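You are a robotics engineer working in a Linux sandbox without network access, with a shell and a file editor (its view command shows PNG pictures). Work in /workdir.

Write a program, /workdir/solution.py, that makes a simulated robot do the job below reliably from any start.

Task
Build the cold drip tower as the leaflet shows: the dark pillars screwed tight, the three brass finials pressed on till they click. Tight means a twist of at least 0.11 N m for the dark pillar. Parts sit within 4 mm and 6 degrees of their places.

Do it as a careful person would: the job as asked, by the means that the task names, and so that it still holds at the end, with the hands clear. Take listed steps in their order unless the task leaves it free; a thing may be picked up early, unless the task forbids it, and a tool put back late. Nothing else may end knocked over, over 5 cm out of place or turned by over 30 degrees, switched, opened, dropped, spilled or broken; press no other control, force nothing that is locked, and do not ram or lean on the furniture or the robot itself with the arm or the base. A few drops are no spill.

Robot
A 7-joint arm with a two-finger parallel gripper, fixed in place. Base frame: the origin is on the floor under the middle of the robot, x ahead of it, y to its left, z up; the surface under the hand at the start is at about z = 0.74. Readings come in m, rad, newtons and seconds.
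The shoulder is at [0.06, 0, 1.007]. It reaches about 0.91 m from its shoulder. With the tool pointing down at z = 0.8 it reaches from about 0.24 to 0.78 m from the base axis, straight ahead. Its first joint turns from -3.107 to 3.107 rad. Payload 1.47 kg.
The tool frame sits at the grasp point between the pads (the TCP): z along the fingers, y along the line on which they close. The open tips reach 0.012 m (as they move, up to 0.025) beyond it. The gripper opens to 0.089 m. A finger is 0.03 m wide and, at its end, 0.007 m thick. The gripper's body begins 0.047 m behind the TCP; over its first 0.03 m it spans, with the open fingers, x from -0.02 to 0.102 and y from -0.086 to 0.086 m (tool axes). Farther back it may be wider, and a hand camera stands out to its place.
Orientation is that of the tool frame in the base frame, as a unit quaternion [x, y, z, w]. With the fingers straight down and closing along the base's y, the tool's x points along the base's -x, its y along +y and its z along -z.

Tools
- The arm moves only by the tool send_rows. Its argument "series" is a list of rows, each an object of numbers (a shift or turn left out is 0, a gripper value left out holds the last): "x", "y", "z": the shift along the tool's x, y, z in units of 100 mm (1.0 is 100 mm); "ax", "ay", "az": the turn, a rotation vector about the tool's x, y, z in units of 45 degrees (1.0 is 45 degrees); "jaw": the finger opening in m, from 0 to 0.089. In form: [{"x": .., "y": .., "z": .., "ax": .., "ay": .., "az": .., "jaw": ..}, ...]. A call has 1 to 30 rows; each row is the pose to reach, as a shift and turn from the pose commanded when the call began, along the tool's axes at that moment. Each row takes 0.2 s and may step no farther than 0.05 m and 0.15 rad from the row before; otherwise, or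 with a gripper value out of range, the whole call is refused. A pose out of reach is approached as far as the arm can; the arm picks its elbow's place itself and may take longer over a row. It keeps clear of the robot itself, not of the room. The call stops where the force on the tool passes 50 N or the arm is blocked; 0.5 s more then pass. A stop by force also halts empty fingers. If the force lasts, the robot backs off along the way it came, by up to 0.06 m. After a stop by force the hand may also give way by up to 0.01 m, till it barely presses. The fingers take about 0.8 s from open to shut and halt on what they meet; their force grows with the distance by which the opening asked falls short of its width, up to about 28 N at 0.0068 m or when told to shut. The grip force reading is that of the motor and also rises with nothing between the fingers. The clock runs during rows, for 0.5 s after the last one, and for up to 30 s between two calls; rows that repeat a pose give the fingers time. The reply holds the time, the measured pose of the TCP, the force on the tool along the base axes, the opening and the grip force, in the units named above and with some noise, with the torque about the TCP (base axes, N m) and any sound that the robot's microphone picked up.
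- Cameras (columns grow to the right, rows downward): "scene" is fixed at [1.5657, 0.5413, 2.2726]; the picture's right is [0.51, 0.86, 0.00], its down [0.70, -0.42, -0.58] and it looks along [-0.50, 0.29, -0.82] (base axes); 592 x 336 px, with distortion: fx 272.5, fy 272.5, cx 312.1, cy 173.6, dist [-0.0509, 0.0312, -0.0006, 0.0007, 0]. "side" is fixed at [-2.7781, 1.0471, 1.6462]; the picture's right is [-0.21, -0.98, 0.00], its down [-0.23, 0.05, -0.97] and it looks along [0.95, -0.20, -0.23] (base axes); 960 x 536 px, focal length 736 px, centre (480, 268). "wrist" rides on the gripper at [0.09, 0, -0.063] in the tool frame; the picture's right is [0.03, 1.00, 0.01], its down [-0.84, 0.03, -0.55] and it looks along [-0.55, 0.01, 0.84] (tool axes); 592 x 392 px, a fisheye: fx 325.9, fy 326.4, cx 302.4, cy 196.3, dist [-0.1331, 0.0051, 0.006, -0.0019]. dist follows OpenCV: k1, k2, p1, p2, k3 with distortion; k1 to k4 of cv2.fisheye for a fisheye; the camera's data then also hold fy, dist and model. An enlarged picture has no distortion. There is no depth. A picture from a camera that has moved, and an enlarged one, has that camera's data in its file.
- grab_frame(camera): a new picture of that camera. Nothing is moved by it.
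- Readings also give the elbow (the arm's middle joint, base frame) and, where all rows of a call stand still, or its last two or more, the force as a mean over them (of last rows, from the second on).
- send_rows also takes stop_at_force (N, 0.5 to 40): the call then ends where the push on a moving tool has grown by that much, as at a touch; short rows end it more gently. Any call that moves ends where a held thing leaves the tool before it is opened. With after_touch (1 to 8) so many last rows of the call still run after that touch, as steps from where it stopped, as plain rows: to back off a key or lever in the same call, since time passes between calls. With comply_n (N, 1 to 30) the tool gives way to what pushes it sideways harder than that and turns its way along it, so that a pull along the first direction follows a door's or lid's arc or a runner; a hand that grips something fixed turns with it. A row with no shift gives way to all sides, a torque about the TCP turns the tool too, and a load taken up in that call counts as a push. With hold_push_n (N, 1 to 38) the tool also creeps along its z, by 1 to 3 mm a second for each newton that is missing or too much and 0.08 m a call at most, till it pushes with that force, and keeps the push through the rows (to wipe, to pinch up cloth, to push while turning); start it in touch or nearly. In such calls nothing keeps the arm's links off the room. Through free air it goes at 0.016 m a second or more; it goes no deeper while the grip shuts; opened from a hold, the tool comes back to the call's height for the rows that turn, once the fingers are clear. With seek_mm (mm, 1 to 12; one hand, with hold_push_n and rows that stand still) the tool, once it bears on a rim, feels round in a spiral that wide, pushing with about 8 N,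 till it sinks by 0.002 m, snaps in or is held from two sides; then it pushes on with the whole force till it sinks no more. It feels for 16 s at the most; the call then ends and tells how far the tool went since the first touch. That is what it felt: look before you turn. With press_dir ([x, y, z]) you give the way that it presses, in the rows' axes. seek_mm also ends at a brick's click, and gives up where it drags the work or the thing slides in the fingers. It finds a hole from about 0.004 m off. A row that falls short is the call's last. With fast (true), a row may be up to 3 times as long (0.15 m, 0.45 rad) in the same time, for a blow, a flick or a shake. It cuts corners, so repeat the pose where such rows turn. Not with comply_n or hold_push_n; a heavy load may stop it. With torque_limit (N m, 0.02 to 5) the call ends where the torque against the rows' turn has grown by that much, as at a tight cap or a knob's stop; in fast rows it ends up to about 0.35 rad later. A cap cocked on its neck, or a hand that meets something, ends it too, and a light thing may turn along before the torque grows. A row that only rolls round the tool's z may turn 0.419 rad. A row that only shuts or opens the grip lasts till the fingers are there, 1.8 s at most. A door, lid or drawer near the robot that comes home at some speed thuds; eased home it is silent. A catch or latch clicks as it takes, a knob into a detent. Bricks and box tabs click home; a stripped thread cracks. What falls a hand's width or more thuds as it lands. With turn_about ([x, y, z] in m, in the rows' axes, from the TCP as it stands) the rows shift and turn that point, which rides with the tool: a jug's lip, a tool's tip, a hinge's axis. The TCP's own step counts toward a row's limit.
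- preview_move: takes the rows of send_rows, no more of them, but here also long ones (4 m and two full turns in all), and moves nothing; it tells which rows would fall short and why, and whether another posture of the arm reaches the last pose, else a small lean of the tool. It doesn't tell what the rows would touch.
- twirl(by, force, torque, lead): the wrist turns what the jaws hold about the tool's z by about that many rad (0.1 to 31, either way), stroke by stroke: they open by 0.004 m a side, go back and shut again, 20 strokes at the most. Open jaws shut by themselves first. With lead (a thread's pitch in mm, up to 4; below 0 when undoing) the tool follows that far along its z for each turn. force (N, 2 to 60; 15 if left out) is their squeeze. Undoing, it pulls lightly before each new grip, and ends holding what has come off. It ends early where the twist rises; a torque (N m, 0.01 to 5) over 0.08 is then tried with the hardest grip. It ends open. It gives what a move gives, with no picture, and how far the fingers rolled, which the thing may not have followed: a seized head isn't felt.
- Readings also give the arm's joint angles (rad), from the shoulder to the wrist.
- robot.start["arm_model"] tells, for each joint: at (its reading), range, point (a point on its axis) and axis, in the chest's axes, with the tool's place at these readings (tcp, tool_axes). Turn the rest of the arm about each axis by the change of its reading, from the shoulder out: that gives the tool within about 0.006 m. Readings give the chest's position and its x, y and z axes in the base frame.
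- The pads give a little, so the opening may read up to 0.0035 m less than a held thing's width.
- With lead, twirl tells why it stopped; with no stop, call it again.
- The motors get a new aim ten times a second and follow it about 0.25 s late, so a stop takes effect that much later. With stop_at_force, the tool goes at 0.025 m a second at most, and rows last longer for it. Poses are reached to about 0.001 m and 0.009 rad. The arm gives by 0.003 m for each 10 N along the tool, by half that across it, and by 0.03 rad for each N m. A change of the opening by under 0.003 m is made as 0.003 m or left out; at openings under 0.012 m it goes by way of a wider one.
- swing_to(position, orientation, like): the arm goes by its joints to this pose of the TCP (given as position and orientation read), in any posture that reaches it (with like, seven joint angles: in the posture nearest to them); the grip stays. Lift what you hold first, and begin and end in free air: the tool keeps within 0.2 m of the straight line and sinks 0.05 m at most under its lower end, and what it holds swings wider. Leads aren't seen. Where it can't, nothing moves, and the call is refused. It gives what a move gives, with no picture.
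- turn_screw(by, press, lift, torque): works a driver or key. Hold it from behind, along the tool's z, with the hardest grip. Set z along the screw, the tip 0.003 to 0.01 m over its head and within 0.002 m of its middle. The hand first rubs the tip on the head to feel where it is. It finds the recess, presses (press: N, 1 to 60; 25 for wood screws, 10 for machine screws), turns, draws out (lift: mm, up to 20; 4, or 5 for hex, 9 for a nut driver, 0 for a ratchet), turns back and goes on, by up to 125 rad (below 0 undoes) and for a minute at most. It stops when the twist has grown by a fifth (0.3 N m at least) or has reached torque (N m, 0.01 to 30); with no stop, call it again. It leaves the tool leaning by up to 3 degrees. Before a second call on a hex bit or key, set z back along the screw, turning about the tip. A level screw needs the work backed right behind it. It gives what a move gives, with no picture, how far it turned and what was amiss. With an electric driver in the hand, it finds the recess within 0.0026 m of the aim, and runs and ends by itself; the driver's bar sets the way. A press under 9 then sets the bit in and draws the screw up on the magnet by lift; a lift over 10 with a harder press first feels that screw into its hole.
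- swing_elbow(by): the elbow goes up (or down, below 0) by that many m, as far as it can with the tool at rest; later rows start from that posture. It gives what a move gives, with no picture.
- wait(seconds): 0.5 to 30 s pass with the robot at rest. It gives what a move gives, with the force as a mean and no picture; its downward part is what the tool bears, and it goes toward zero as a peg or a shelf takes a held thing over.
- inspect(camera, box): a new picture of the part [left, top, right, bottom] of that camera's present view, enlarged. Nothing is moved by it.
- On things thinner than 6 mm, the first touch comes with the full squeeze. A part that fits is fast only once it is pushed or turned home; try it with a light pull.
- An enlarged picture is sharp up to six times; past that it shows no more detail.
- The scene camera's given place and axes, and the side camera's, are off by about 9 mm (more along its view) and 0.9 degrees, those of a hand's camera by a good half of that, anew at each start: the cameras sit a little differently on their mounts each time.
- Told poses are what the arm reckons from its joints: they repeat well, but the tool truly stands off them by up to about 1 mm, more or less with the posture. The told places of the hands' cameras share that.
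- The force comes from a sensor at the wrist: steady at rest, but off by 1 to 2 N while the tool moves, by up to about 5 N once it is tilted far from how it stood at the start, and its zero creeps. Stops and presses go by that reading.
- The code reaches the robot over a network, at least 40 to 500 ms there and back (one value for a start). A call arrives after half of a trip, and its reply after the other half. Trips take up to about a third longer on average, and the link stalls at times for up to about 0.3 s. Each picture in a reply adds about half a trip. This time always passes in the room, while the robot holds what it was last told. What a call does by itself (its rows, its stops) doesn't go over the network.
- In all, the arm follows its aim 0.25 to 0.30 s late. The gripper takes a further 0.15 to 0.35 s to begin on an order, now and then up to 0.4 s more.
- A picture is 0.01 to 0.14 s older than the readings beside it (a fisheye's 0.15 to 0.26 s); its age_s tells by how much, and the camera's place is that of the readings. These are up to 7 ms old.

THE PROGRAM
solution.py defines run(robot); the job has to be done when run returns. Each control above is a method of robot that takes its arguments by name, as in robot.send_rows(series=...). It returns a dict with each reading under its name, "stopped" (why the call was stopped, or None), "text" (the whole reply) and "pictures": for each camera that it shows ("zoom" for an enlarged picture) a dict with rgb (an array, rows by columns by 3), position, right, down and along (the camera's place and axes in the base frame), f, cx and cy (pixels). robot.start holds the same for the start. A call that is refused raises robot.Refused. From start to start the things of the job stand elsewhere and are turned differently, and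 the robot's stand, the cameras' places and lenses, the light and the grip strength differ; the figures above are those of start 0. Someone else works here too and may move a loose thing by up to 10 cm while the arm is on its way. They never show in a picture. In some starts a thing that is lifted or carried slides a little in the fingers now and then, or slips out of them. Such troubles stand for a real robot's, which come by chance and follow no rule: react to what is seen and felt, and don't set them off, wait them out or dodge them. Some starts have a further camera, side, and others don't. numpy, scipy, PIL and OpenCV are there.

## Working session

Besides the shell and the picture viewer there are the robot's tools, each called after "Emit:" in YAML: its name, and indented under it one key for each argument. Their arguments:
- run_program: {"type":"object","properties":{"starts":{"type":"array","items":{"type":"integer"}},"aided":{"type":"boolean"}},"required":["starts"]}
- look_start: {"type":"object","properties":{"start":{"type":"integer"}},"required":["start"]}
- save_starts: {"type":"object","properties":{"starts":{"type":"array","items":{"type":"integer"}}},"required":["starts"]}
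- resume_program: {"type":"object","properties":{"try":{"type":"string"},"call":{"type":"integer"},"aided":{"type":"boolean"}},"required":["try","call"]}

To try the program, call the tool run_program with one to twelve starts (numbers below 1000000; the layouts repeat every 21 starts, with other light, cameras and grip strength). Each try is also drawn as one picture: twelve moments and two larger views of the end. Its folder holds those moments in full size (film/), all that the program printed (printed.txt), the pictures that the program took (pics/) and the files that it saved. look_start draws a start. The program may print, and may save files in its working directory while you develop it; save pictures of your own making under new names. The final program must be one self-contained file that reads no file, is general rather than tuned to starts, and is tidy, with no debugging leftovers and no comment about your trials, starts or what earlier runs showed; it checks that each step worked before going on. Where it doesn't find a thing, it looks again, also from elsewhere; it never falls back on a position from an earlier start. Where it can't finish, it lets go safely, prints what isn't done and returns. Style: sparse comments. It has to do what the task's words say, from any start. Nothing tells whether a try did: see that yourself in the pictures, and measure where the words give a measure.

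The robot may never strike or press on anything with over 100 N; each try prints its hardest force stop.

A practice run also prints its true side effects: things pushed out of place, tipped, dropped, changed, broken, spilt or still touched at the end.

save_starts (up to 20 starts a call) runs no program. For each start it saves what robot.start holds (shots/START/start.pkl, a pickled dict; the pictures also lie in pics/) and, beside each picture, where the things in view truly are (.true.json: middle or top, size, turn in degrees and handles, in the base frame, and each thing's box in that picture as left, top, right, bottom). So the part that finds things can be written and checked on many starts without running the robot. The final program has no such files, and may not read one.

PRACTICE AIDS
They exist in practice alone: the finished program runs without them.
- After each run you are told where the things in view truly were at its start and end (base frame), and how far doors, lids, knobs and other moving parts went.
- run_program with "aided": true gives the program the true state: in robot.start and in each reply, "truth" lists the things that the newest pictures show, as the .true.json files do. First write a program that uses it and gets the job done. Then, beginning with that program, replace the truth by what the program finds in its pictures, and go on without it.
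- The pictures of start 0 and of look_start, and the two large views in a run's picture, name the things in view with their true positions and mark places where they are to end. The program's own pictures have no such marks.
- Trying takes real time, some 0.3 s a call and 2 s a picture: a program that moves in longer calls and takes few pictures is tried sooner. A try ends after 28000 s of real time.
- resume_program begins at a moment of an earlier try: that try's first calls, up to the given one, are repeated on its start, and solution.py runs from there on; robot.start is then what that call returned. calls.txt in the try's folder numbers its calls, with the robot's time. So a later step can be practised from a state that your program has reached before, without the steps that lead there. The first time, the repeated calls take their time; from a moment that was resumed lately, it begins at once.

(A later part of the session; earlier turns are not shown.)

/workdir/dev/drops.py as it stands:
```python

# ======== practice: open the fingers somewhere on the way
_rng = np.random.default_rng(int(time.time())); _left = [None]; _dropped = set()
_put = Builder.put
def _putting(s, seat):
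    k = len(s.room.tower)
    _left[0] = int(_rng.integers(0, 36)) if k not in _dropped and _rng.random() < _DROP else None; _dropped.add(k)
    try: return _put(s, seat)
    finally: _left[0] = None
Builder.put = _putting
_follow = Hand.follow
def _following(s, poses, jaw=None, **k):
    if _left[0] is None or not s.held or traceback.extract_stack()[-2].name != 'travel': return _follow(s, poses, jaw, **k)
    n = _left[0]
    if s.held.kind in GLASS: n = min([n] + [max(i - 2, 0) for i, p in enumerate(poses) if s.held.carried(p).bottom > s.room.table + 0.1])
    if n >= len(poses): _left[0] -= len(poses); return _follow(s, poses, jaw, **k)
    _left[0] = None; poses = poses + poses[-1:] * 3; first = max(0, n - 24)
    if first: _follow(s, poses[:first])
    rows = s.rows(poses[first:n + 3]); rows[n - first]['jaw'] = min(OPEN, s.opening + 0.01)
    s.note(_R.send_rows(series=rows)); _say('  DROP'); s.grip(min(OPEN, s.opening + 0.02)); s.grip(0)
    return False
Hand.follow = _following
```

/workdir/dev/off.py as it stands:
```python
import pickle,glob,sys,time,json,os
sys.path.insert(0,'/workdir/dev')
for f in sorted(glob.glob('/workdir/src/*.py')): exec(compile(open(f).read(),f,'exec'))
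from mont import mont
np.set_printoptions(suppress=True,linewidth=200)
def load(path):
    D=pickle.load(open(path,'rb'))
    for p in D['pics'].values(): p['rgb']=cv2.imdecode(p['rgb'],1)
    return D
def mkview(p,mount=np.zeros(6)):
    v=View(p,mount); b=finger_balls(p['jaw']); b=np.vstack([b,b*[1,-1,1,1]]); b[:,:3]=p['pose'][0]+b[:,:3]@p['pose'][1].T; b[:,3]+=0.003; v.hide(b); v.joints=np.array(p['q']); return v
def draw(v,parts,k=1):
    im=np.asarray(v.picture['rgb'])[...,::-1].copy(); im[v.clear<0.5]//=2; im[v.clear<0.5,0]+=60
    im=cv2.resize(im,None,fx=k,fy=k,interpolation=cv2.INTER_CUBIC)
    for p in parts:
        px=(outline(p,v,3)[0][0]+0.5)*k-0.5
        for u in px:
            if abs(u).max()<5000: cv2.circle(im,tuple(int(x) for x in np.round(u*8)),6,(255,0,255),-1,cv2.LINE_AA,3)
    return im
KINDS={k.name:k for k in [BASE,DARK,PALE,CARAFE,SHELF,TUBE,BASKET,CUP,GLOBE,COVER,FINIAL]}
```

Emit:
run_program:
  starts: [95,96,97,98,99,100,101,102]

```text
start 95: the program ran to its end; ended at 1375 s after 668 calls; force stops 0; side effects: none; picture: runs/041_start95/film.png
truly, at the start (base frame, m): tower base middle [0.566, -0.138, 0.754], turned 113.0 degrees; glass carafe middle [0.361, -0.426, 0.785], turned 58.0 degrees; round shelf middle [0.411, 0.156, 0.755], turned 75.0 degrees; round shelf middle [0.597, 0.115, 0.754], turned -52.0 degrees; glass tube middle [0.362, 0.373, 0.781], turned 6.0 degrees; coffee basket middle [0.341, -0.054, 0.773], turned 6.0 degrees; pale pillar middle [0.633, -0.305, 0.837], turned -41.0 degrees; pale pillar middle [0.63, -0.347, 0.837], turned 69.0 degrees; pale pillar middle [0.597, -0.412, 0.837], turned -106.0 degrees; brass drip cup middle [0.537, -0.499, 0.788], turned 101.0 degrees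; glass globe middle [0.369, -0.222, 0.791], turned -5.0 degrees; globe cover middle [0.467, 0.306, 0.753], turned -98.0 degrees; dark pillar middle [0.567, -0.286, 0.822], turned 32.0 degrees; dark pillar middle [0.549, -0.347, 0.822], turned 71.0 degrees; dark pillar middle [0.53, -0.408, 0.822], turned 38.0 degrees; brass finial middle [0.709, 0.369, 0.746], turned 158.0 degrees
truly, at the end (base frame, m): tower base middle [0.566, -0.138, 0.754], turned 113.0 degrees; glass carafe middle [0.565, -0.137, 0.815], turned 128.0 degrees; round shelf middle [0.566, -0.137, 0.886], turned -7.0 degrees; round shelf middle [0.567, -0.138, 1.035], turned -128.0 degrees; glass tube middle [0.567, -0.138, 0.924], turned -64.0 degrees; coffee basket middle [0.566, -0.137, 0.943], turned -15.0 degrees; pale pillar middle [0.501, -0.165, 0.972], turned -31.0 degrees; pale pillar middle [0.575, -0.068, 0.972], turned 149.0 degrees; pale pillar middle [0.622, -0.181, 0.972], turned -66.0 degrees; brass drip cup middle [0.568, -0.138, 1.031], turned 121.0 degrees; glass globe middle [0.567, -0.138, 1.099], turned 20.0 degrees; globe cover middle [0.566, -0.139, 1.163], turned -153.0 degrees; dark pillar middle [0.501, -0.165, 0.83], turned 17.0 degrees; dark pillar middle [0.575, -0.068, 0.83], turned 159.0 degrees; dark pillar middle [0.622, -0.18, 0.83], turned 72.0 degrees; brass finial middle [0.622, -0.181, 1.054], turned -112.0 degrees
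Stopped: the tower cannot be looked at. Not done: globe cover.

start 96: the program ran to its end; ended at 1428 s after 738 calls; force stops 0; side effects: none; picture: runs/041_start96/film.png
truly, at the start (base frame, m): tower base middle [0.496, -0.098, 0.759], turned -89.0 degrees; glass carafe middle [0.354, -0.057, 0.79], turned -81.0 degrees; round shelf middle [0.336, 0.094, 0.76], turned -59.0 degrees; round shelf middle [0.534, 0.167, 0.76], turned -23.0 degrees; glass tube middle [0.365, -0.198, 0.786], turned 26.0 degrees; coffee basket middle [0.369, -0.45, 0.778], turned -169.0 degrees; pale pillar middle [0.662, -0.187, 0.842], turned 61.0 degrees; pale pillar middle [0.672, -0.26, 0.842], turned -91.0 degrees; pale pillar middle [0.689, -0.331, 0.842], turned -76.0 degrees; brass drip cup middle [0.707, -0.414, 0.793], turned 99.0 degrees; glass globe middle [0.273, 0.371, 0.795], turned -155.0 degrees; globe cover middle [0.389, 0.293, 0.758], turned 77.0 degrees; dark pillar middle [0.61, -0.223, 0.826], turned 165.0 degrees; dark pillar middle [0.63, -0.283, 0.826], turned 28.0 degrees; dark pillar middle [0.65, -0.344, 0.826], turned 38.0 degrees; brass finial middle [0.34, 0.243, 0.751], turned 104.0 degrees
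truly, at the end (base frame, m): tower base middle [0.496, -0.098, 0.759], turned -89.0 degrees; glass carafe middle [0.496, -0.098, 0.819], turned -48.0 degrees; round shelf middle [0.495, -0.098, 1.039], turned -89.0 degrees; round shelf middle [0.496, -0.098, 0.891], turned -89.0 degrees; glass tube middle [0.495, -0.098, 0.928], turned -18.0 degrees; coffee basket middle [0.494, -0.098, 0.947], turned -127.0 degrees; pale pillar middle [0.459, -0.038, 0.976], turned 71.0 degrees; pale pillar middle [0.565, -0.097, 0.976], turned -71.0 degrees; pale pillar middle [0.461, -0.159, 0.976], turned -100.0 degrees; brass drip cup middle [0.496, -0.098, 1.035], turned 125.0 degrees; glass globe middle [0.496, -0.099, 1.102], turned 134.0 degrees; globe cover middle [0.496, -0.099, 1.166], turned 22.0 degrees; dark pillar middle [0.566, -0.097, 0.835], turned -73.0 degrees; dark pillar middle [0.462, -0.159, 0.835], turned 117.0 degrees; dark pillar middle [0.46, -0.038, 0.835], turned 170.0 degrees; brass finial middle [0.461, -0.159, 1.058], turned 152.0 degrees
The tower is built.

start 97: the program ran to its end; ended at 1326 s after 609 calls; force stops 0; side effects: none; picture: runs/041_start97/film.png
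truly, at the start (base frame, m): tower base middle [0.573, -0.08, 0.766], turned 99.0 degrees; glass carafe middle [0.35, 0.312, 0.797], turned -156.0 degrees; round shelf middle [0.386, 0.13, 0.765], turned -71.0 degrees; round shelf middle [0.586, 0.132, 0.765], turned -42.0 degrees; glass tube middle [0.334, -0.442, 0.793], turned -34.0 degrees; coffee basket middle [0.354, -0.217, 0.785], turned -115.0 degrees; pale pillar middle [0.692, -0.314, 0.85], turned -1.0 degrees; pale pillar middle [0.675, -0.372, 0.85], turned -161.0 degrees; pale pillar middle [0.646, -0.414, 0.85], turned 176.0 degrees; brass drip cup middle [0.601, -0.49, 0.8], turned -22.0 degrees; glass globe middle [0.466, -0.288, 0.803], turned 11.0 degrees; globe cover middle [0.544, 0.382, 0.765], turned -31.0 degrees; dark pillar middle [0.652, -0.277, 0.834], turned -147.0 degrees; dark pillar middle [0.628, -0.337, 0.834], turned -154.0 degrees; dark pillar middle [0.603, -0.397, 0.834], turned 109.0 degrees; brass finial middle [0.65, 0.324, 0.757], turned 3.0 degrees
truly, at the end (base frame, m): tower base middle [0.572, -0.08, 0.766], turned 99.0 degrees; glass carafe middle [0.572, -0.08, 0.827], turned 164.0 degrees; round shelf middle [0.573, -0.08, 1.051], turned -141.0 degrees; round shelf middle [0.573, -0.08, 0.9], turned -21.0 degrees; glass tube middle [0.573, -0.08, 0.938], turned 15.0 degrees; coffee basket middle [0.573, -0.08, 0.957], turned -70.0 degrees; pale pillar middle [0.598, -0.013, 0.987], turned 49.0 degrees; pale pillar middle [0.502, -0.092, 0.987], turned -102.0 degrees; pale pillar middle [0.618, -0.136, 0.987], turned -164.0 degrees; brass drip cup middle [0.574, -0.08, 1.047], turned 8.0 degrees; glass globe middle [0.574, -0.08, 1.115], turned 40.0 degrees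; globe cover middle [0.574, -0.081, 1.18], turned -75.0 degrees; dark pillar middle [0.502, -0.091, 0.843], turned -111.0 degrees; dark pillar middle [0.598, -0.014, 0.843], turned -120.0 degrees; dark pillar middle [0.617, -0.136, 0.843], turned 153.0 degrees; brass finial middle [0.502, -0.092, 1.07], turned 154.0 degrees
The tower is built.

start 98: the program ran to its end; ended at 1246 s after 633 calls; force stops 0; side effects: none; picture: runs/041_start98/film.png
truly, at the start (base frame, m): tower base middle [0.506, -0.12, 0.756], turned 151.0 degrees; glass carafe middle [0.361, -0.036, 0.786], turned -90.0 degrees; round shelf middle [0.386, 0.146, 0.756], turned -45.0 degrees; round shelf middle [0.574, 0.108, 0.756], turned -56.0 degrees; glass tube middle [0.213, -0.409, 0.782], turned -7.0 degrees; coffee basket middle [0.683, -0.237, 0.774], turned -111.0 degrees; pale pillar middle [0.575, -0.328, 0.838], turned -156.0 degrees; pale pillar middle [0.542, -0.364, 0.838], turned 103.0 degrees; pale pillar middle [0.539, -0.413, 0.838], turned 162.0 degrees; brass drip cup middle [0.471, -0.494, 0.789], turned 85.0 degrees; glass globe middle [0.632, 0.388, 0.792], turned -155.0 degrees; globe cover middle [0.394, 0.327, 0.755], turned 129.0 degrees; dark pillar middle [0.527, -0.289, 0.822], turned 46.0 degrees; dark pillar middle [0.501, -0.347, 0.822], turned 126.0 degrees; dark pillar middle [0.476, -0.404, 0.822], turned -100.0 degrees; brass finial middle [0.54, 0.307, 0.747], turned -78.0 degrees
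truly, at the end (base frame, m): tower base middle [0.505, -0.12, 0.756], turned 151.0 degrees; glass carafe middle [0.504, -0.12, 0.815], turned -110.0 degrees; round shelf middle [0.505, -0.12, 1.033], turned -89.0 degrees; round shelf middle [0.504, -0.119, 0.886], turned -89.0 degrees; glass tube middle [0.505, -0.119, 0.923], turned 45.0 degrees; coffee basket middle [0.505, -0.12, 0.941], turned -109.0 degrees; pale pillar middle [0.469, -0.06, 0.97], turned -137.0 degrees; pale pillar middle [0.574, -0.119, 0.97], turned -158.0 degrees; pale pillar middle [0.471, -0.18, 0.97], turned -179.0 degrees; brass drip cup middle [0.506, -0.12, 1.029], turned 115.0 degrees; glass globe middle [0.505, -0.119, 1.095], turned 163.0 degrees; globe cover middle [0.505, -0.119, 1.158], turned 77.0 degrees; dark pillar middle [0.574, -0.119, 0.831], turned -95.0 degrees; dark pillar middle [0.469, -0.06, 0.831], turned -20.0 degrees; dark pillar middle [0.471, -0.18, 0.831], turned 84.0 degrees; brass finial middle [0.469, -0.06, 1.051], turned -172.0 degrees
The tower is built.

start 99: the program ran to its end; ended at 1472 s after 765 calls; force stops 0; side effects: none; picture: runs/041_start99/film.png
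truly, at the start (base frame, m): tower base middle [0.423, 0.02, 0.763], turned -89.0 degrees; glass carafe middle [0.265, -0.04, 0.794], turned -40.0 degrees; round shelf middle [0.328, 0.217, 0.763], turned -61.0 degrees; round shelf middle [0.512, 0.272, 0.763], turned -38.0 degrees; glass tube middle [0.339, -0.233, 0.79], turned 39.0 degrees; coffee basket middle [0.356, -0.33, 0.782], turned -150.0 degrees; pale pillar middle [0.666, -0.128, 0.847], turned 100.0 degrees; pale pillar middle [0.654, -0.194, 0.847], turned -168.0 degrees; pale pillar middle [0.641, -0.247, 0.847], turned -137.0 degrees; brass drip cup middle [0.58, -0.341, 0.797], turned -106.0 degrees; glass globe middle [0.268, 0.398, 0.799], turned -79.0 degrees; globe cover middle [0.41, 0.431, 0.762], turned 151.0 degrees; dark pillar middle [0.611, -0.126, 0.831], turned -110.0 degrees; dark pillar middle [0.592, -0.188, 0.831], turned -36.0 degrees; dark pillar middle [0.574, -0.25, 0.831], turned -58.0 degrees; brass finial middle [0.566, 0.491, 0.754], turned -43.0 degrees
truly, at the end (base frame, m): tower base middle [0.422, 0.02, 0.763], turned -89.0 degrees; glass carafe middle [0.422, 0.02, 0.824], turned -13.0 degrees; round shelf middle [0.422, 0.02, 0.896], turned -89.0 degrees; round shelf middle [0.422, 0.02, 1.046], turned -90.0 degrees; glass tube middle [0.422, 0.02, 0.934], turned 75.0 degrees; coffee basket middle [0.422, 0.021, 0.953], turned -50.0 degrees; pale pillar middle [0.493, 0.021, 0.982], turned 135.0 degrees; pale pillar middle [0.387, -0.041, 0.982], turned -158.0 degrees; pale pillar middle [0.386, 0.081, 0.982], turned -47.0 degrees; brass drip cup middle [0.423, 0.02, 1.042], turned -79.0 degrees; glass globe middle [0.423, 0.019, 1.11], turned -105.0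 degrees; globe cover middle [0.422, 0.02, 1.175], turned 108.0 degrees; dark pillar middle [0.493, 0.021, 0.839], turned -84.0 degrees; dark pillar middle [0.387, -0.042, 0.839], turned 22.0 degrees; dark pillar middle [0.386, 0.081, 0.839], turned 44.0 degrees; brass finial middle [0.386, 0.081, 1.065], turned 150.0 degrees
The tower is built.

start 100: the program ran to its end; ended at 1666 s after 759 calls; force stops 0; side effects: none; picture: runs/041_start100/film.png
truly, at the start (base frame, m): tower base middle [0.362, -0.252, 0.759], turned -8.0 degrees; glass carafe middle [0.238, -0.53, 0.786], turned 55.0 degrees; round shelf middle [0.34, -0.03, 0.762], turned 118.0 degrees; round shelf middle [0.537, -0.036, 0.762], turned -49.0 degrees; glass tube middle [0.201, -0.421, 0.783], turned -30.0 degrees; coffee basket middle [0.528, -0.411, 0.776], turned -163.0 degrees; pale pillar middle [0.46, -0.509, 0.834], turned 17.0 degrees; pale pillar middle [0.465, -0.544, 0.834], turned -125.0 degrees; pale pillar middle [0.425, -0.609, 0.834], turned 130.0 degrees; brass drip cup middle [0.4, -0.666, 0.789], turned -66.0 degrees; glass globe middle [0.525, 0.127, 0.791], turned 175.0 degrees; globe cover middle [0.347, 0.194, 0.758], turned -2.0 degrees; dark pillar middle [0.419, -0.473, 0.819], turned 122.0 degrees; dark pillar middle [0.405, -0.529, 0.819], turned -127.0 degrees; dark pillar middle [0.391, -0.584, 0.819], turned 137.0 degrees; brass finial middle [0.568, -0.197, 0.751], turned 131.0 degrees
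truly, at the end (base frame, m): tower base middle [0.362, -0.251, 0.759], turned -8.0 degrees; glass carafe middle [0.362, -0.251, 0.813], turned 85.0 degrees; round shelf middle [0.362, -0.251, 0.877], turned 111.0 degrees; round shelf middle [0.362, -0.251, 1.012], turned -9.0 degrees; glass tube middle [0.363, -0.251, 0.911], turned 3.0 degrees; coffee basket middle [0.363, -0.25, 0.928], turned -164.0 degrees; pale pillar middle [0.371, -0.188, 0.954], turned 67.0 degrees; pale pillar middle [0.411, -0.29, 0.954], turned -115.0 degrees; pale pillar middle [0.303, -0.274, 0.954], turned 145.0 degrees; brass drip cup middle [0.361, -0.25, 1.008], turned -47.0 degrees; glass globe middle [0.361, -0.25, 1.069], turned 115.0 degrees; globe cover middle [0.362, -0.251, 1.126], turned -74.0 degrees; dark pillar middle [0.371, -0.189, 0.827], turned 124.0 degrees; dark pillar middle [0.411, -0.29, 0.827], turned 179.0 degrees; dark pillar middle [0.303, -0.274, 0.827], turned 89.0 degrees; brass finial middle [0.303, -0.274, 1.028], turned 94.0 degrees
The tower is built.

start 101: the program ran to its end; ended at 1335 s after 614 calls; force stops 0; side effects: none; picture: runs/041_start101/film.png
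truly, at the start (base frame, m): tower base middle [0.504, -0.163, 0.767], turned -91.0 degrees; glass carafe middle [0.507, 0.327, 0.796], turned -99.0 degrees; round shelf middle [0.425, 0.094, 0.768], turned 175.0 degrees; round shelf middle [0.604, 0.056, 0.768], turned -53.0 degrees; glass tube middle [0.313, -0.227, 0.792], turned 64.0 degrees; coffee basket middle [0.692, -0.377, 0.785], turned -100.0 degrees; pale pillar middle [0.477, -0.363, 0.846], turned 169.0 degrees; pale pillar middle [0.478, -0.404, 0.846], turned 61.0 degrees; pale pillar middle [0.428, -0.473, 0.846], turned -40.0 degrees; brass drip cup middle [0.388, -0.523, 0.799], turned 150.0 degrees; glass globe middle [0.263, -0.454, 0.801], turned 68.0 degrees; globe cover middle [0.663, 0.333, 0.766], turned -167.0 degrees; dark pillar middle [0.42, -0.321, 0.831], turned 56.0 degrees; dark pillar middle [0.402, -0.378, 0.831], turned -25.0 degrees; dark pillar middle [0.384, -0.436, 0.831], turned -109.0 degrees; brass finial middle [0.661, 0.237, 0.759], turned -13.0 degrees
truly, at the end (base frame, m): tower base middle [0.504, -0.163, 0.767], turned -91.0 degrees; glass carafe middle [0.504, -0.164, 0.824], turned -138.0 degrees; round shelf middle [0.504, -0.163, 0.892], turned 149.0 degrees; round shelf middle [0.504, -0.163, 1.033], turned -91.0 degrees; glass tube middle [0.503, -0.163, 0.928], turned 84.0 degrees; coffee basket middle [0.503, -0.164, 0.946], turned -88.0 degrees; pale pillar middle [0.57, -0.165, 0.973], turned -121.0 degrees; pale pillar middle [0.469, -0.221, 0.973], turned 72.0 degrees; pale pillar middle [0.471, -0.105, 0.973], turned 0.0 degrees; brass drip cup middle [0.504, -0.163, 1.029], turned -170.0 degrees; glass globe middle [0.504, -0.163, 1.094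], turned 114.0 degrees; globe cover middle [0.504, -0.164, 1.154], turned 139.0 degrees; dark pillar middle [0.469, -0.221, 0.839], turned 92.0 degrees; dark pillar middle [0.571, -0.165, 0.839], turned -13.0 degrees; dark pillar middle [0.472, -0.105, 0.839], turned -73.0 degrees; brass finial middle [0.472, -0.104, 1.051], turned 152.0 degrees
The tower is built.

start 102: the program ran to its end; ended at 2866 s after 1479 calls; force stops 0; side effects: none; picture: runs/041_start102/film.png
truly, at the start (base frame, m): tower base middle [0.496, -0.208, 0.753], turned -99.0 degrees; glass carafe middle [0.566, 0.158, 0.78], turned -82.0 degrees; round shelf middle [0.387, 0.01, 0.756], turned 160.0 degrees; round shelf middle [0.592, -0.011, 0.754], turned -40.0 degrees; glass tube middle [0.311, -0.232, 0.776], turned -138.0 degrees; coffee basket middle [0.294, -0.323, 0.769], turned 161.0 degrees; pale pillar middle [0.523, -0.451, 0.826], turned -148.0 degrees; pale pillar middle [0.528, -0.535, 0.826], turned 87.0 degrees; pale pillar middle [0.555, -0.553, 0.826], turned 15.0 degrees; brass drip cup middle [0.566, -0.652, 0.782], turned -69.0 degrees; glass globe middle [0.306, -0.582, 0.785], turned -174.0 degrees; globe cover middle [0.367, 0.179, 0.752], turned 124.0 degrees; dark pillar middle [0.466, -0.493, 0.812], turned 172.0 degrees; dark pillar middle [0.488, -0.544, 0.812], turned -111.0 degrees; dark pillar middle [0.511, -0.595, 0.812], turned -61.0 degrees; brass finial middle [0.426, 0.128, 0.745], turned -17.0 degrees
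truly, at the end (base frame, m): tower base middle [0.496, -0.208, 0.753], turned -99.0 degrees; glass carafe middle [0.496, -0.207, 0.806], turned -112.0 degrees; round shelf middle [0.496, -0.208, 0.868], turned 141.0 degrees; round shelf middle [0.496, -0.208, 0.998], turned -100.0 degrees; glass tube middle [0.496, -0.209, 0.901], turned -118.0 degrees; coffee basket middle [0.496, -0.208, 0.917], turned -178.0 degrees; pale pillar middle [0.556, -0.219, 0.943], turned -128.0 degrees; pale pillar middle [0.475, -0.151, 0.943], turned 97.0 degrees; pale pillar middle [0.457, -0.256, 0.943], turned 34.0 degrees; brass drip cup middle [0.566, -0.652, 0.782], turned -69.0 degrees; glass globe middle [0.306, -0.582, 0.785], turned -174.0 degrees; globe cover middle [0.367, 0.179, 0.752], turned 124.0 degrees; dark pillar middle [0.457, -0.256, 0.819], turned 77.0 degrees; dark pillar middle [0.474, -0.151, 0.819], turned 85.0 degrees; dark pillar middle [0.556, -0.218, 0.819], turned 129.0 degrees; brass finial middle [0.457, -0.256, 1.014], turned 162.0 degrees
Stopped: no brass drip cup is to be seen. Not done: brass drip cup, glass globe, globe cover.
```

View /workdir/runs/041_start102/film.png

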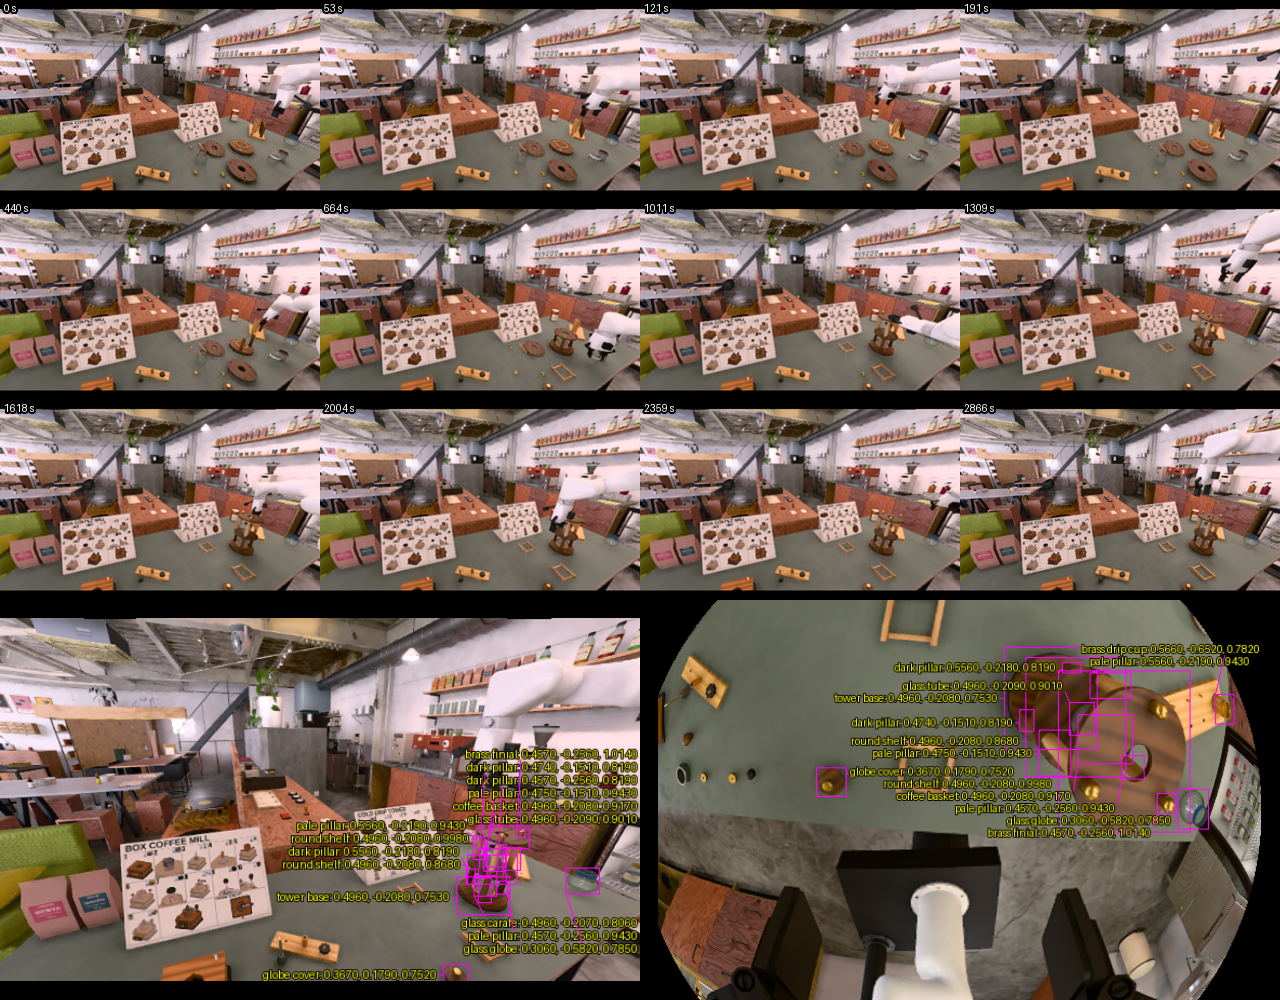

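```bash
cd /workdir && cp solution.py /workdir/dev/final_v1.py; ls runs/041_start102 runs/041_start95; ls runs/041_start102/pics | grep -v json | tr '\n' ' ' | sed 's/_wrist.png/w/g; s/_zoom.png/z/g; s/_wrist.jpg/w/g; s/_zoom.jpg/z/g' | cut -c1-2500; echo; ls runs/041_start95/pics | grep -v json | tail -12; tail -45 runs/041_start95/calls.txt | tr '\n' ';'; cat dev/hooks.py; cat dev/mk.sh; cat dev/rp.py; cat dev/pic.py
```

```text
runs/041_start102:
calls.txt
film
film.png
pics
printed.txt
solution.py

runs/041_start95:
calls.txt
film
film.png
pics
printed.txt
solution.py
000_scene.png 000_side.png 000w 005w 008w 011w 015w 019w 022w 026w 029w 033w 036w 043z 046z 050z 054z 057z 061z 065w 068w 072w 075w 079w 082w 088z 093z 098z 1001w 1004w 1008w 1011w 1014w 1018w 1021w 1024w 1028w 102z 1031w 1034z 1037z 1040z 1043z 1046z 1050z 1053z 1056z 1062z 1065z 1068z 1071z 1075z 1079z 107z 1084z 1089z 1093z 1096z 1099z 1102z 1105z 1108z 1111z 1115z 1118z 1121z 1124z 1127z 112z 1130w 1133w 1136w 1140w 1143w 1146w 1149w 1153w 1156w 115z 1160w 1164w 1167w 1171w 1175w 1178w 1182w 1185w 1188w 118z 1191w 1196z 1201z 1204z 1207z 1211z 1214z 1217z 1220z 1223z 1226z 1229z 122z 1232z 1235z 1238z 1241z 1244z 1248w 1252w 1255w 1258w 125z 1261w 1264w 1267w 1270w 1274w 1277w 1280w 1284w 1287w 1291z 1294z 1297z 1300z 1305z 130z 1310z 1315z 1320z 1327z 1332z 1335z 1338z 1342z 1345z 1348z 1351z 1354z 1357z 1360z 1363z 1366z 1369z 1372z 1375z 1379w 1383w 1386w 1390w 1393w 1397w 1400w 1403w 1406w 1410w 1413w 1417w 1421w 1424w 1427w 1431w 1435w 1438w 1441w 1445w 1449w 1452w 1455w 1459w 145z 1462w 1465w 1468w 1472z 1477z 147z 1480z 1483z 1488z 1494z 1497z 1500z 1504z 1508z 1511z 1514z 1517z 1520z 1523z 1526z 1529z 1532z 1535z 1538z 1541z 164z 167z 178z 181z 194z 199z 210z 212z 234z 237z 247z 249z 260z 263z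 265z 267z 270z 281z 290z 293z 304z 306z 315z 319z 333z 335z 337z 351z 354z 364z 366z 375z 379z 389z 391z 400z 405z 415z 417z 429z 433z 435z 437z 440z 450z 459z 464z 477z 479z 500z 511z 513z 536z 551z 553z 578w 580z 582z 586z 593w 595z 597z 600w 603w 606w 609w 612w 616z 619z 622z 626z 629z 632z 635z 638z 641z 647w 649z 651z 654w 657w 661w 664w 667w 671z 676z 680z 683z 689w 691z 694z 697w 700w 703w 706w 709w 713z 717z 720z 723z 729w 732z 734z 737w 740w 743w 746w 749w 752z 755z 758z 761z 764z 767z 771z 777w 779z 781z 784w 787w 790w 793w 796w 799z 802z 805z 808z 812z 816z 819z 822z 828w 830z 832z 835w 838w 841w 844w 847w 850z 853z 857z 860z 863z 867z 870z 873z 879w 881z 883z 886w 889w 892w 895w 898w 902z 905z 908z 911z 915w 918w 921w 924w 927w 930w 933w 936w 939w 942w 945w 951z 955z 959z 962z 965z 968z 971z 974z 979z 982z 985z 988z 992w 995w 998w 

612_zoom.png
623_zoom.png
625_zoom.png
637_zoom.png
641_zoom.png
652_zoom.png
654_zoom.png
666_zoom.png
671_zoom.png
682_zoom.png
684_zoom.png
686_zoom.png
624 1299.3 s send_rows;625 1300.2 s swing_to;626 1302.7 s send_rows;627 1305.0 s send_rows;628 1306.7 s send_rows;629 1308.8 s send_rows;630 1313.5 s send_rows;631 1320.5 s send_rows;632 1321.6 s send_rows;633 1322.5 s send_rows;634 1322.7 s inspect;635 1324.2 s send_rows;636 1324.4 s inspect;637 1325.4 s send_rows;638 1325.5 s inspect;639 1327.4 s send_rows;640 1329.9 s send_rows;641 1331.6 s send_rows;642 1333.1 s send_rows;643 1334.3 s send_rows;644 1336.0 s send_rows;645 1338.5 s send_rows;646 1339.4 s send_rows;647 1341.7 s send_rows;648 1342.6 s send_rows;649 1344.9 s send_rows;650 1345.8 s send_rows;651 1348.2 s send_rows;652 1349.1 s send_rows;653 1351.4 s send_rows;654 1352.3 s send_rows;655 1354.6 s send_rows;656 1355.5 s send_rows;657 1357.8 s send_rows;658 1358.7 s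 send_rows;659 1361.1 s send_rows;660 1362.0 s send_rows;661 1364.3 s send_rows;662 1365.2 s send_rows;663 1367.5 s send_rows;664 1368.4 s send_rows;665 1370.7 s send_rows;666 1371.6 s send_rows;667 1374.0 s send_rows;668 1374.8 s send_rows;
# ======== practice hooks
import pickle, time, traceback, os
np.set_printoptions(suppress=True, linewidth=200)
_f = lambda v, k=1e3, n=1: str(np.round(np.asarray(v, float) * k, n).tolist()).replace(' ', '')
class _Robot:
    def __init__(s, r): s.r = r; s.start = r.start; s.Refused = r.Refused; s.n = 0; s.truth = r.start.get('truth'); s.log = open('log.txt', 'w')
    def __getattr__(s, name):
        def call(**k):
            s.n += 1
            r = getattr(s.r, name)(**k)
            if r.get('truth'): s.truth = r['truth']
            who = '>'.join(f.name for f in traceback.extract_stack()[:-1] if f.name in _NAMES)[-44:]
            if name == 'preview_move' and ('short by' in r['text']): _say('  preview', s.n, r['text'][:160])
            if 'position' in r:
                std = ('time_s', 'position', 'orientation', 'force', 'torque', 'grip_', 'joint', 'elbow', 'chest', 'mean force', 'truth')
                extra = ' '.join(l for l in r['text'].split('\n') if not l.startswith(std))
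                opts = {a: b for a, b in k.items() if a not in ('series', 'press_dir', 'position', 'orientation', 'like')}
                print(f"#{s.n} {r['time_s']:.0f}s {who} {name if name != 'send_rows' else len(k['series'])} {opts or ''} p{_f(r['position'])} F{_f(r.get('mean force', r['force']), 1)} T{_f(r['torque'], 1, 2)} w{r['grip_width']*1e3:.1f} q{_f(r['joint angles'], 1)} {extra[:260]}", file=s.log, flush=True)
                if name == 'twirl' or 'heard' in extra or 'reach' in extra or (r['stopped'] and 'stop_at_force' not in k): _say('  ' + name, s.n, k.get('hold_push_n', ''), _f(r['force'], 1), extra[:120])
            return r
        return call
_NAMES = {n for c in (Builder, Eye, Hand) for n in vars(c)} - {'build', 'install', 'follow', 'line'}
_R = None; _plain = Eye.view
def _say(*a):
    print(*a, file=_R.log, flush=True)
def _draw(v, parts, name):
    im = np.asarray(v.picture['rgb'])[..., ::-1].copy(); im[v.clear < 0.5, 0] = 120
    for p in parts:
        for u in outline(p, v, 3)[0][0]:
            if abs(u).max() < 5000: cv2.circle(im, tuple(int(x) for x in np.round(u * 8)), 7, (255, 0, 255), -1, cv2.LINE_AA, 3)
    cv2.imwrite(f'v{_R.n:04d}_{name}.jpg', im)
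def _wrap(cls, name, after):
    old = getattr(cls, name)
    def new(self, *a, **k):
        pre = copy.deepcopy(a[0].foot) if a and isinstance(a[0], Part) else copy.copy(getattr(getattr(self, 'hand', None), 'held', None))
        r = old(self, *a, **k); after(self, r, pre, *a); return r
    setattr(cls, name, new)
def _view(s, v, pre, p):
    s.last = v; v.file = os.path.abspath(f'p{_R.n:04d}.pkl')
    q = dict(p); q['rgb'] = cv2.imencode('.png', p['rgb'])[1]
    pickle.dump(dict(q, pose=s.hand.pose, jaw=s.hand.opening, q=s.hand.joints, mount=s.mount, state=_state(s.room, s, s.hand)), open(f'p{_R.n:04d}.pkl', 'wb'))
_short = lambda p: p.kind.name.split()[0 if 'pillar' in p.kind.name else -1]
_last = [0]; _refine = refine
def refine(*a, **k):
    r = _refine(*a, **k); _last[0] = r.score; return r
_D = lambda p: p and (round(float(p.score), 2), _f(p.middle, 1e3, 0), int(np.degrees(p.tilt)))
def _seek(s, r, pre, *a):
    _say('  seek', _R.n, 'done')
def _strays(s, r, pre, *a):
    _say('  strays', _R.n, [_D(p) for p in r])
_views = []; _hunt = hunt
def hunt(p, v, *a):
    r = _hunt(p, v, *a); _views[:] = [v, r]; return r
def _examine(s, r, pre, p, *a):
    _draw(s.last, [r] if r else _views[1][:1] if _views else [], 'exam_' + _short(p)); _say('  examine', _R.n, _short(p), _D(p), '->', _D(r), '' if r or not _views else [_D(x) for x in _views[1][:1]]); _views.clear()
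def _confirm(s, r, pre, p, *a):
    _draw(s.last, [r or p], 'see_' + _short(p)); _say('  confirm', _R.n, _short(p), r and (round(float(r.score), 2), _f(r.middle), 'moved', _f(r.foot - pre), 'axis', _f(r.axis, 1, 3)))
def _measure(s, r, pre, p, *a):
    r, p = bool(r), r or p.placed(p.foot, score=_last[0])
    _draw(s.last, [p], 'tower_' + _short(p)); _say('  measure', _R.n, _short(p), r, round(float(p.score), 2), _f(p.foot), 'moved', _f(p.foot - pre), 'axis', _f(p.axis[:2], 1, 3), 'spin', _f(bearing(p.axes[:, 0]), 57.3))
def _held(s, r, pre, *a):
    h = s.hand.held; _draw(s.last, [h.carried(s.hand.pose)], 'held_' + _short(h)); _say('  held', _R.n, _short(h), round(float(h.score), 2), 'foot moved', _f(h.foot - pre.foot), 'turned', _f(turn_of(h.axes @ pre.axes.T), 1, 3))
def _stock(s, r, pre, *a):
    _say('  stock', [(_short(p), round(float(p.score), 2), _f(p.middle[:2], 1e3, 0)) for p in s.room.loose])
def _cal(s, r, pre, *a):
    _say('  cal', len(a[1]), _f(s.mount), 'base', _f(r.foot), round(r.size * 1e3, 4))
_P = lambda p: p and (p.kind.name, p.size, p.foot, p.axes, p.score)
_K = {k.name: k for k in KIT + [BASE]}
_U = lambda t: t and Part(_K[t[0]], *t[1:])
def _state(room, eye, hand):
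    return dict(table=room.table, fixtures=room.fixtures, loose=[_P(p) for p in room.loose], tower=[_P(p) for p in room.tower], mount=eye.mount, neutral=eye.neutral, held=_P(hand.held), aim=hand.aim, n=_R.n, homes=[_P(p) for p in room.homes], stations=[(pose, os.path.basename(v.file)) for pose, v in eye.stations])
for _n, _a in (('view', _view), ('confirm', _confirm), ('measure', _measure), ('measure_held', _held), ('take_stock', _stock), ('seek', _seek), ('strays', _strays), ('examine', _examine), ('calibrate', _cal)): _wrap(Eye, _n, _a)
_grasp = Builder.grasp
def _grasped(s, p, pose, w):
    h = p.seen_from(pose); lean = angle_between(pose[1][:, 2], -UP); pitch = np.arctan2(h.axis[0], -h.axis[2])
    if lean > 0.2 or p.lying and p.kind is not FINIAL: _say('  grasp', _R.n, _short(p), f'lean {lean:.2f} pitch {pitch:.2f} w {w*1e3:.0f}')
    return _grasp(s, p, pose, w)
Builder.grasp = _grasped
_note = Hand.note
def _noted(s, r):
    try: _note(s, r)
    except Trouble:
        p = s.load[0]; _say('  SLIP', _R.n, _short(p), f'h {(p.bottom - s.room.table)*1e3:.0f} d {norm((p.foot - s.room.tower[0].foot)[:2])*1e3:.0f} w {s.opening*1e3:.0f}'); raise
Hand.note = _noted
_al = Builder.aligned
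def _aligned(s, t):
    s.hand.goal = _al(s, t); return s.hand.goal
Builder.aligned = _aligned
_feel = Hand.feel
def _felt(s, *a, **k):
    r = _feel(s, *a, **k)
    if traceback.extract_stack()[-2].name == 'lower': _say('  lowered', _R.n, r, _f(s.pose[0] - s.goal[0]), 'F', _f(s.reading['force'], 1))
    return r
Hand.feel = _felt
_init = Trouble.__init__
def _trouble(s, *a): _init(s, *a); _say('  TROUBLE', _R.n, *a)
Trouble.__init__ = _trouble
class _Stop(BaseException): pass
_install = Builder.install
def _inst(s, seat):
    k = len(s.room.tower)
    pickle.dump(_state(s.room, s.eye, s.hand), open(f'state{k}.pkl', 'wb')); _say(f'STEP {k} {seat.kind.name} after call {_R.n} cpu {time.process_time():.0f}')
    if k > _LAST: raise _Stop
    return _install(s, seat)
Builder.install = _inst
_run = run
def run(robot):
    global _R
    _R = _Robot(robot)
    try:
        if _RESUME:
            st = pickle.load(open(_RESUME, 'rb')); first = pickle.load(open(os.path.dirname(_RESUME) + '/start.pkl', 'rb')); now = _R.start; _R.start = first
            pickle.dump(first, open('start.pkl', 'wb'))
            def survey(eye):
                room, hand = eye.room, eye.hand; hand.note(now); _R.n = st['n']
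                room.table, room.fixtures, room.loose, room.tower = st['table'], st['fixtures'], [_U(p) for p in st['loose']], [_U(p) for p in st['tower']]
                eye.mount, eye.neutral, hand.held, hand.aim = st['mount'], st['neutral'], _U(st['held']), st['aim']; eye.lens.remount(eye.mount)
                room.homes = [_U(p) for p in st['homes']]
                for pose, name in st['stations']:
                    p = pickle.load(open(os.path.dirname(_RESUME) + '/' + name, 'rb')); pickle.dump(p, open(name, 'wb')); p['rgb'] = cv2.imdecode(p['rgb'], 1)
                    keep = hand.pose, hand.opening; hand.pose, hand.opening = p['pose'], p['jaw']; eye.stations.append((pose, _plain(eye, p))); hand.pose, hand.opening = keep; eye.stations[-1][1].file = name
            Eye.survey = survey
        else:
            pickle.dump(dict(robot.start), open('start.pkl', 'wb'))
        _run(_R); _say('END', _R.n); pickle.dump(_R.grab_frame(camera='scene').get('truth'), open('end.pkl', 'wb'))
    except _Stop: pass
    except Exception: _say(traceback.format_exc()); print(traceback.format_exc().splitlines()[-1])
#!/bin/bash
# [DROP=p] mk.sh LAST [try step]
cd /workdir
R=None; [ -n "$2" ] && R="'/workdir/runs/$2/state$3.pkl'" && grep "^STEP $3 " runs/$2/log.txt
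( cat src/*.py; echo; echo "_LAST=$1; _RESUME=$R; _DROP=${DROP:-0}"; cat dev/hooks.py; [ -n "$DROP" ] && cat dev/drops.py ) > solution.py; python3 -c "exec(open('solution.py').read())"
exec(open('/workdir/dev/off.py').read())
_U=lambda t:t and Part(KINDS[t[0]],*t[1:]); _say=print
_f = lambda v, k=1e3, n=1: str(np.round(np.asarray(v, float) * k, n).tolist()).replace(' ', '')
def rdir(run): return sorted(glob.glob(f'/workdir/runs/{run}')+glob.glob(f'/workdir/runs/{run}_*'))[0]
def builder(run,st,stations=False):
    class R: start=pickle.load(open(rdir(run)+'/start.pkl','rb'))
    if isinstance(st,int): st=pickle.load(open(rdir(run)+f'/state{st}.pkl','rb'))
    b=Builder(R); room,eye,hand=b.room,b.eye,b.hand
    room.table, room.fixtures, room.loose, room.tower = st['table'], st['fixtures'], [_U(p) for p in st['loose']], [_U(p) for p in st['tower']]
    eye.mount, eye.neutral, hand.held, hand.aim = st['mount'], st['neutral'], _U(st['held']), st['aim']; eye.lens.remount(eye.mount); hand.pose=hand.aim
    room.homes=[_U(p) for p in st.get('homes',[])]
    for pose,name in st.get('stations',[]) if stations else []:
        p=pickle.load(open(rdir(run)+'/'+name,'rb')); p['rgb']=cv2.imdecode(p['rgb'],1); hand.pose,hand.opening=p['pose'],p['jaw']; eye.stations.append((pose,eye.view(p))); hand.pose=hand.aim
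    return b
def replay(run,n):
    p=pickle.load(open(rdir(run)+f'/p{n:04d}.pkl','rb')); p['rgb']=cv2.imdecode(p['rgb'],1); b=builder(run,p['state'])
    b.hand.pose,b.hand.opening,b.hand.joints=p['pose'],p['jaw'],p['q']; b.v=b.eye.view(p); b.eye.zoom=lambda *a,**k:b.v; b.eye.frame=lambda:b.v
    return b
import sys,glob,pickle,cv2
sys.path.insert(0,'/workdir/dev')
from mont import mont
# pic.py cols size run:call ...   (overlay if there is one, else the raw picture)
ims=[]
for a in sys.argv[3:]:
    if ':' in a: r,a=a.split(':')
    n=int(a); d=glob.glob(f'/workdir/runs/{r}')[0]; f=glob.glob(f'{d}/v{n:04d}*')
    if not f: n=max(k for k in [int(x[-8:-4]) for x in glob.glob(f'{d}/p*.pkl')] if k<=n)
    im=cv2.imread(f[-1]) if f else cv2.imdecode(pickle.load(open(f'{d}/p{n:04d}.pkl','rb'))['rgb'],1)[...,::-1].copy()
    h,w=im.shape[:2]
    if h>w: im=cv2.copyMakeBorder(im,0,0,0,h-w,0)
    cv2.putText(im,f'{r} {n}',(4,22),0,0.8,(0,255,255),2); ims.append(im)
mont(ims,'/tmp/a.png',int(sys.argv[1]),int(sys.argv[2]))
```

```bash
cd /workdir && dev/mk.sh 20 && echo built
```

```text
built
```

Emit:
run_program:
  starts: [95,102]
  aided: true

```text
start 95: the program ran to its end; ended at 1473 s after 715 calls; force stops 0; side effects: none; picture: runs/042_start95/film.png
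truly, at the start (base frame, m): tower base middle [0.566, -0.138, 0.754], turned 113.0 degrees; glass carafe middle [0.361, -0.426, 0.785], turned 58.0 degrees; round shelf middle [0.411, 0.156, 0.755], turned 75.0 degrees; round shelf middle [0.597, 0.115, 0.754], turned -52.0 degrees; glass tube middle [0.362, 0.373, 0.781], turned 6.0 degrees; coffee basket middle [0.341, -0.054, 0.773], turned 6.0 degrees; pale pillar middle [0.633, -0.305, 0.837], turned -41.0 degrees; pale pillar middle [0.63, -0.347, 0.837], turned 69.0 degrees; pale pillar middle [0.597, -0.412, 0.837], turned -106.0 degrees; brass drip cup middle [0.537, -0.499, 0.788], turned 101.0 degrees; glass globe middle [0.369, -0.222, 0.791], turned -5.0 degrees; globe cover middle [0.467, 0.306, 0.753], turned -98.0 degrees; dark pillar middle [0.567, -0.286, 0.822], turned 32.0 degrees; dark pillar middle [0.549, -0.347, 0.822], turned 71.0 degrees; dark pillar middle [0.53, -0.408, 0.822], turned 38.0 degrees; brass finial middle [0.709, 0.369, 0.746], turned 158.0 degrees
truly, at the end (base frame, m): tower base middle [0.566, -0.138, 0.754], turned 113.0 degrees; glass carafe middle [0.566, -0.138, 0.815], turned 68.0 degrees; round shelf middle [0.565, -0.139, 0.886], turned -7.0 degrees; round shelf middle [0.566, -0.139, 1.035], turned -127.0 degrees; glass tube middle [0.566, -0.139, 0.924], turned -64.0 degrees; coffee basket middle [0.567, -0.139, 0.943], turned 34.0 degrees; pale pillar middle [0.501, -0.166, 0.972], turned -32.0 degrees; pale pillar middle [0.575, -0.069, 0.972], turned 149.0 degrees; pale pillar middle [0.622, -0.181, 0.972], turned -66.0 degrees; brass drip cup middle [0.567, -0.139, 1.031], turned 131.0 degrees; glass globe middle [0.567, -0.14, 1.099], turned 22.0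 degrees; globe cover middle [0.568, -0.14, 1.163], turned -154.0 degrees; dark pillar middle [0.501, -0.165, 0.83], turned 17.0 degrees; dark pillar middle [0.575, -0.068, 0.83], turned 160.0 degrees; dark pillar middle [0.622, -0.181, 0.83], turned 75.0 degrees; brass finial middle [0.622, -0.181, 1.054], turned -112.0 degrees
The tower is built.

start 102: the program ran to its end; ended at 1263 s after 622 calls; force stops 0; side effects: none; picture: runs/042_start102/film.png
truly, at the start (base frame, m): tower base middle [0.496, -0.208, 0.753], turned -99.0 degrees; glass carafe middle [0.566, 0.158, 0.78], turned -82.0 degrees; round shelf middle [0.387, 0.01, 0.756], turned 160.0 degrees; round shelf middle [0.592, -0.011, 0.754], turned -40.0 degrees; glass tube middle [0.311, -0.232, 0.776], turned -138.0 degrees; coffee basket middle [0.294, -0.323, 0.769], turned 161.0 degrees; pale pillar middle [0.523, -0.451, 0.826], turned -148.0 degrees; pale pillar middle [0.528, -0.535, 0.826], turned 87.0 degrees; pale pillar middle [0.555, -0.553, 0.826], turned 15.0 degrees; brass drip cup middle [0.566, -0.652, 0.782], turned -69.0 degrees; glass globe middle [0.306, -0.582, 0.785], turned -174.0 degrees; globe cover middle [0.367, 0.179, 0.752], turned 124.0 degrees; dark pillar middle [0.466, -0.493, 0.812], turned 172.0 degrees; dark pillar middle [0.488, -0.544, 0.812], turned -111.0 degrees; dark pillar middle [0.511, -0.595, 0.812], turned -61.0 degrees; brass finial middle [0.426, 0.128, 0.745], turned -17.0 degrees
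truly, at the end (base frame, m): tower base middle [0.496, -0.208, 0.753], turned -99.0 degrees; glass carafe middle [0.496, -0.208, 0.806], turned -112.0 degrees; round shelf middle [0.496, -0.208, 0.868], turned 140.0 degrees; round shelf middle [0.496, -0.208, 0.998], turned -100.0 degrees; glass tube middle [0.497, -0.208, 0.901], turned -118.0 degrees; coffee basket middle [0.497, -0.208, 0.917], turned -172.0 degrees; pale pillar middle [0.556, -0.218, 0.943], turned -129.0 degrees; pale pillar middle [0.475, -0.15, 0.943], turned 97.0 degrees; pale pillar middle [0.457, -0.255, 0.943], turned 35.0 degrees; brass drip cup middle [0.495, -0.207, 0.994], turned -38.0 degrees; glass globe middle [0.495, -0.207, 1.053], turned -128.0 degrees; globe cover middle [0.495, -0.207, 1.109], turned 68.0 degrees; dark pillar middle [0.457, -0.255, 0.819], turned 76.0 degrees; dark pillar middle [0.474, -0.15, 0.819], turned 87.0 degrees; dark pillar middle [0.556, -0.218, 0.819], turned 131.0 degrees; brass finial middle [0.457, -0.255, 1.014], turned 132.0 degrees
The tower is built.
```

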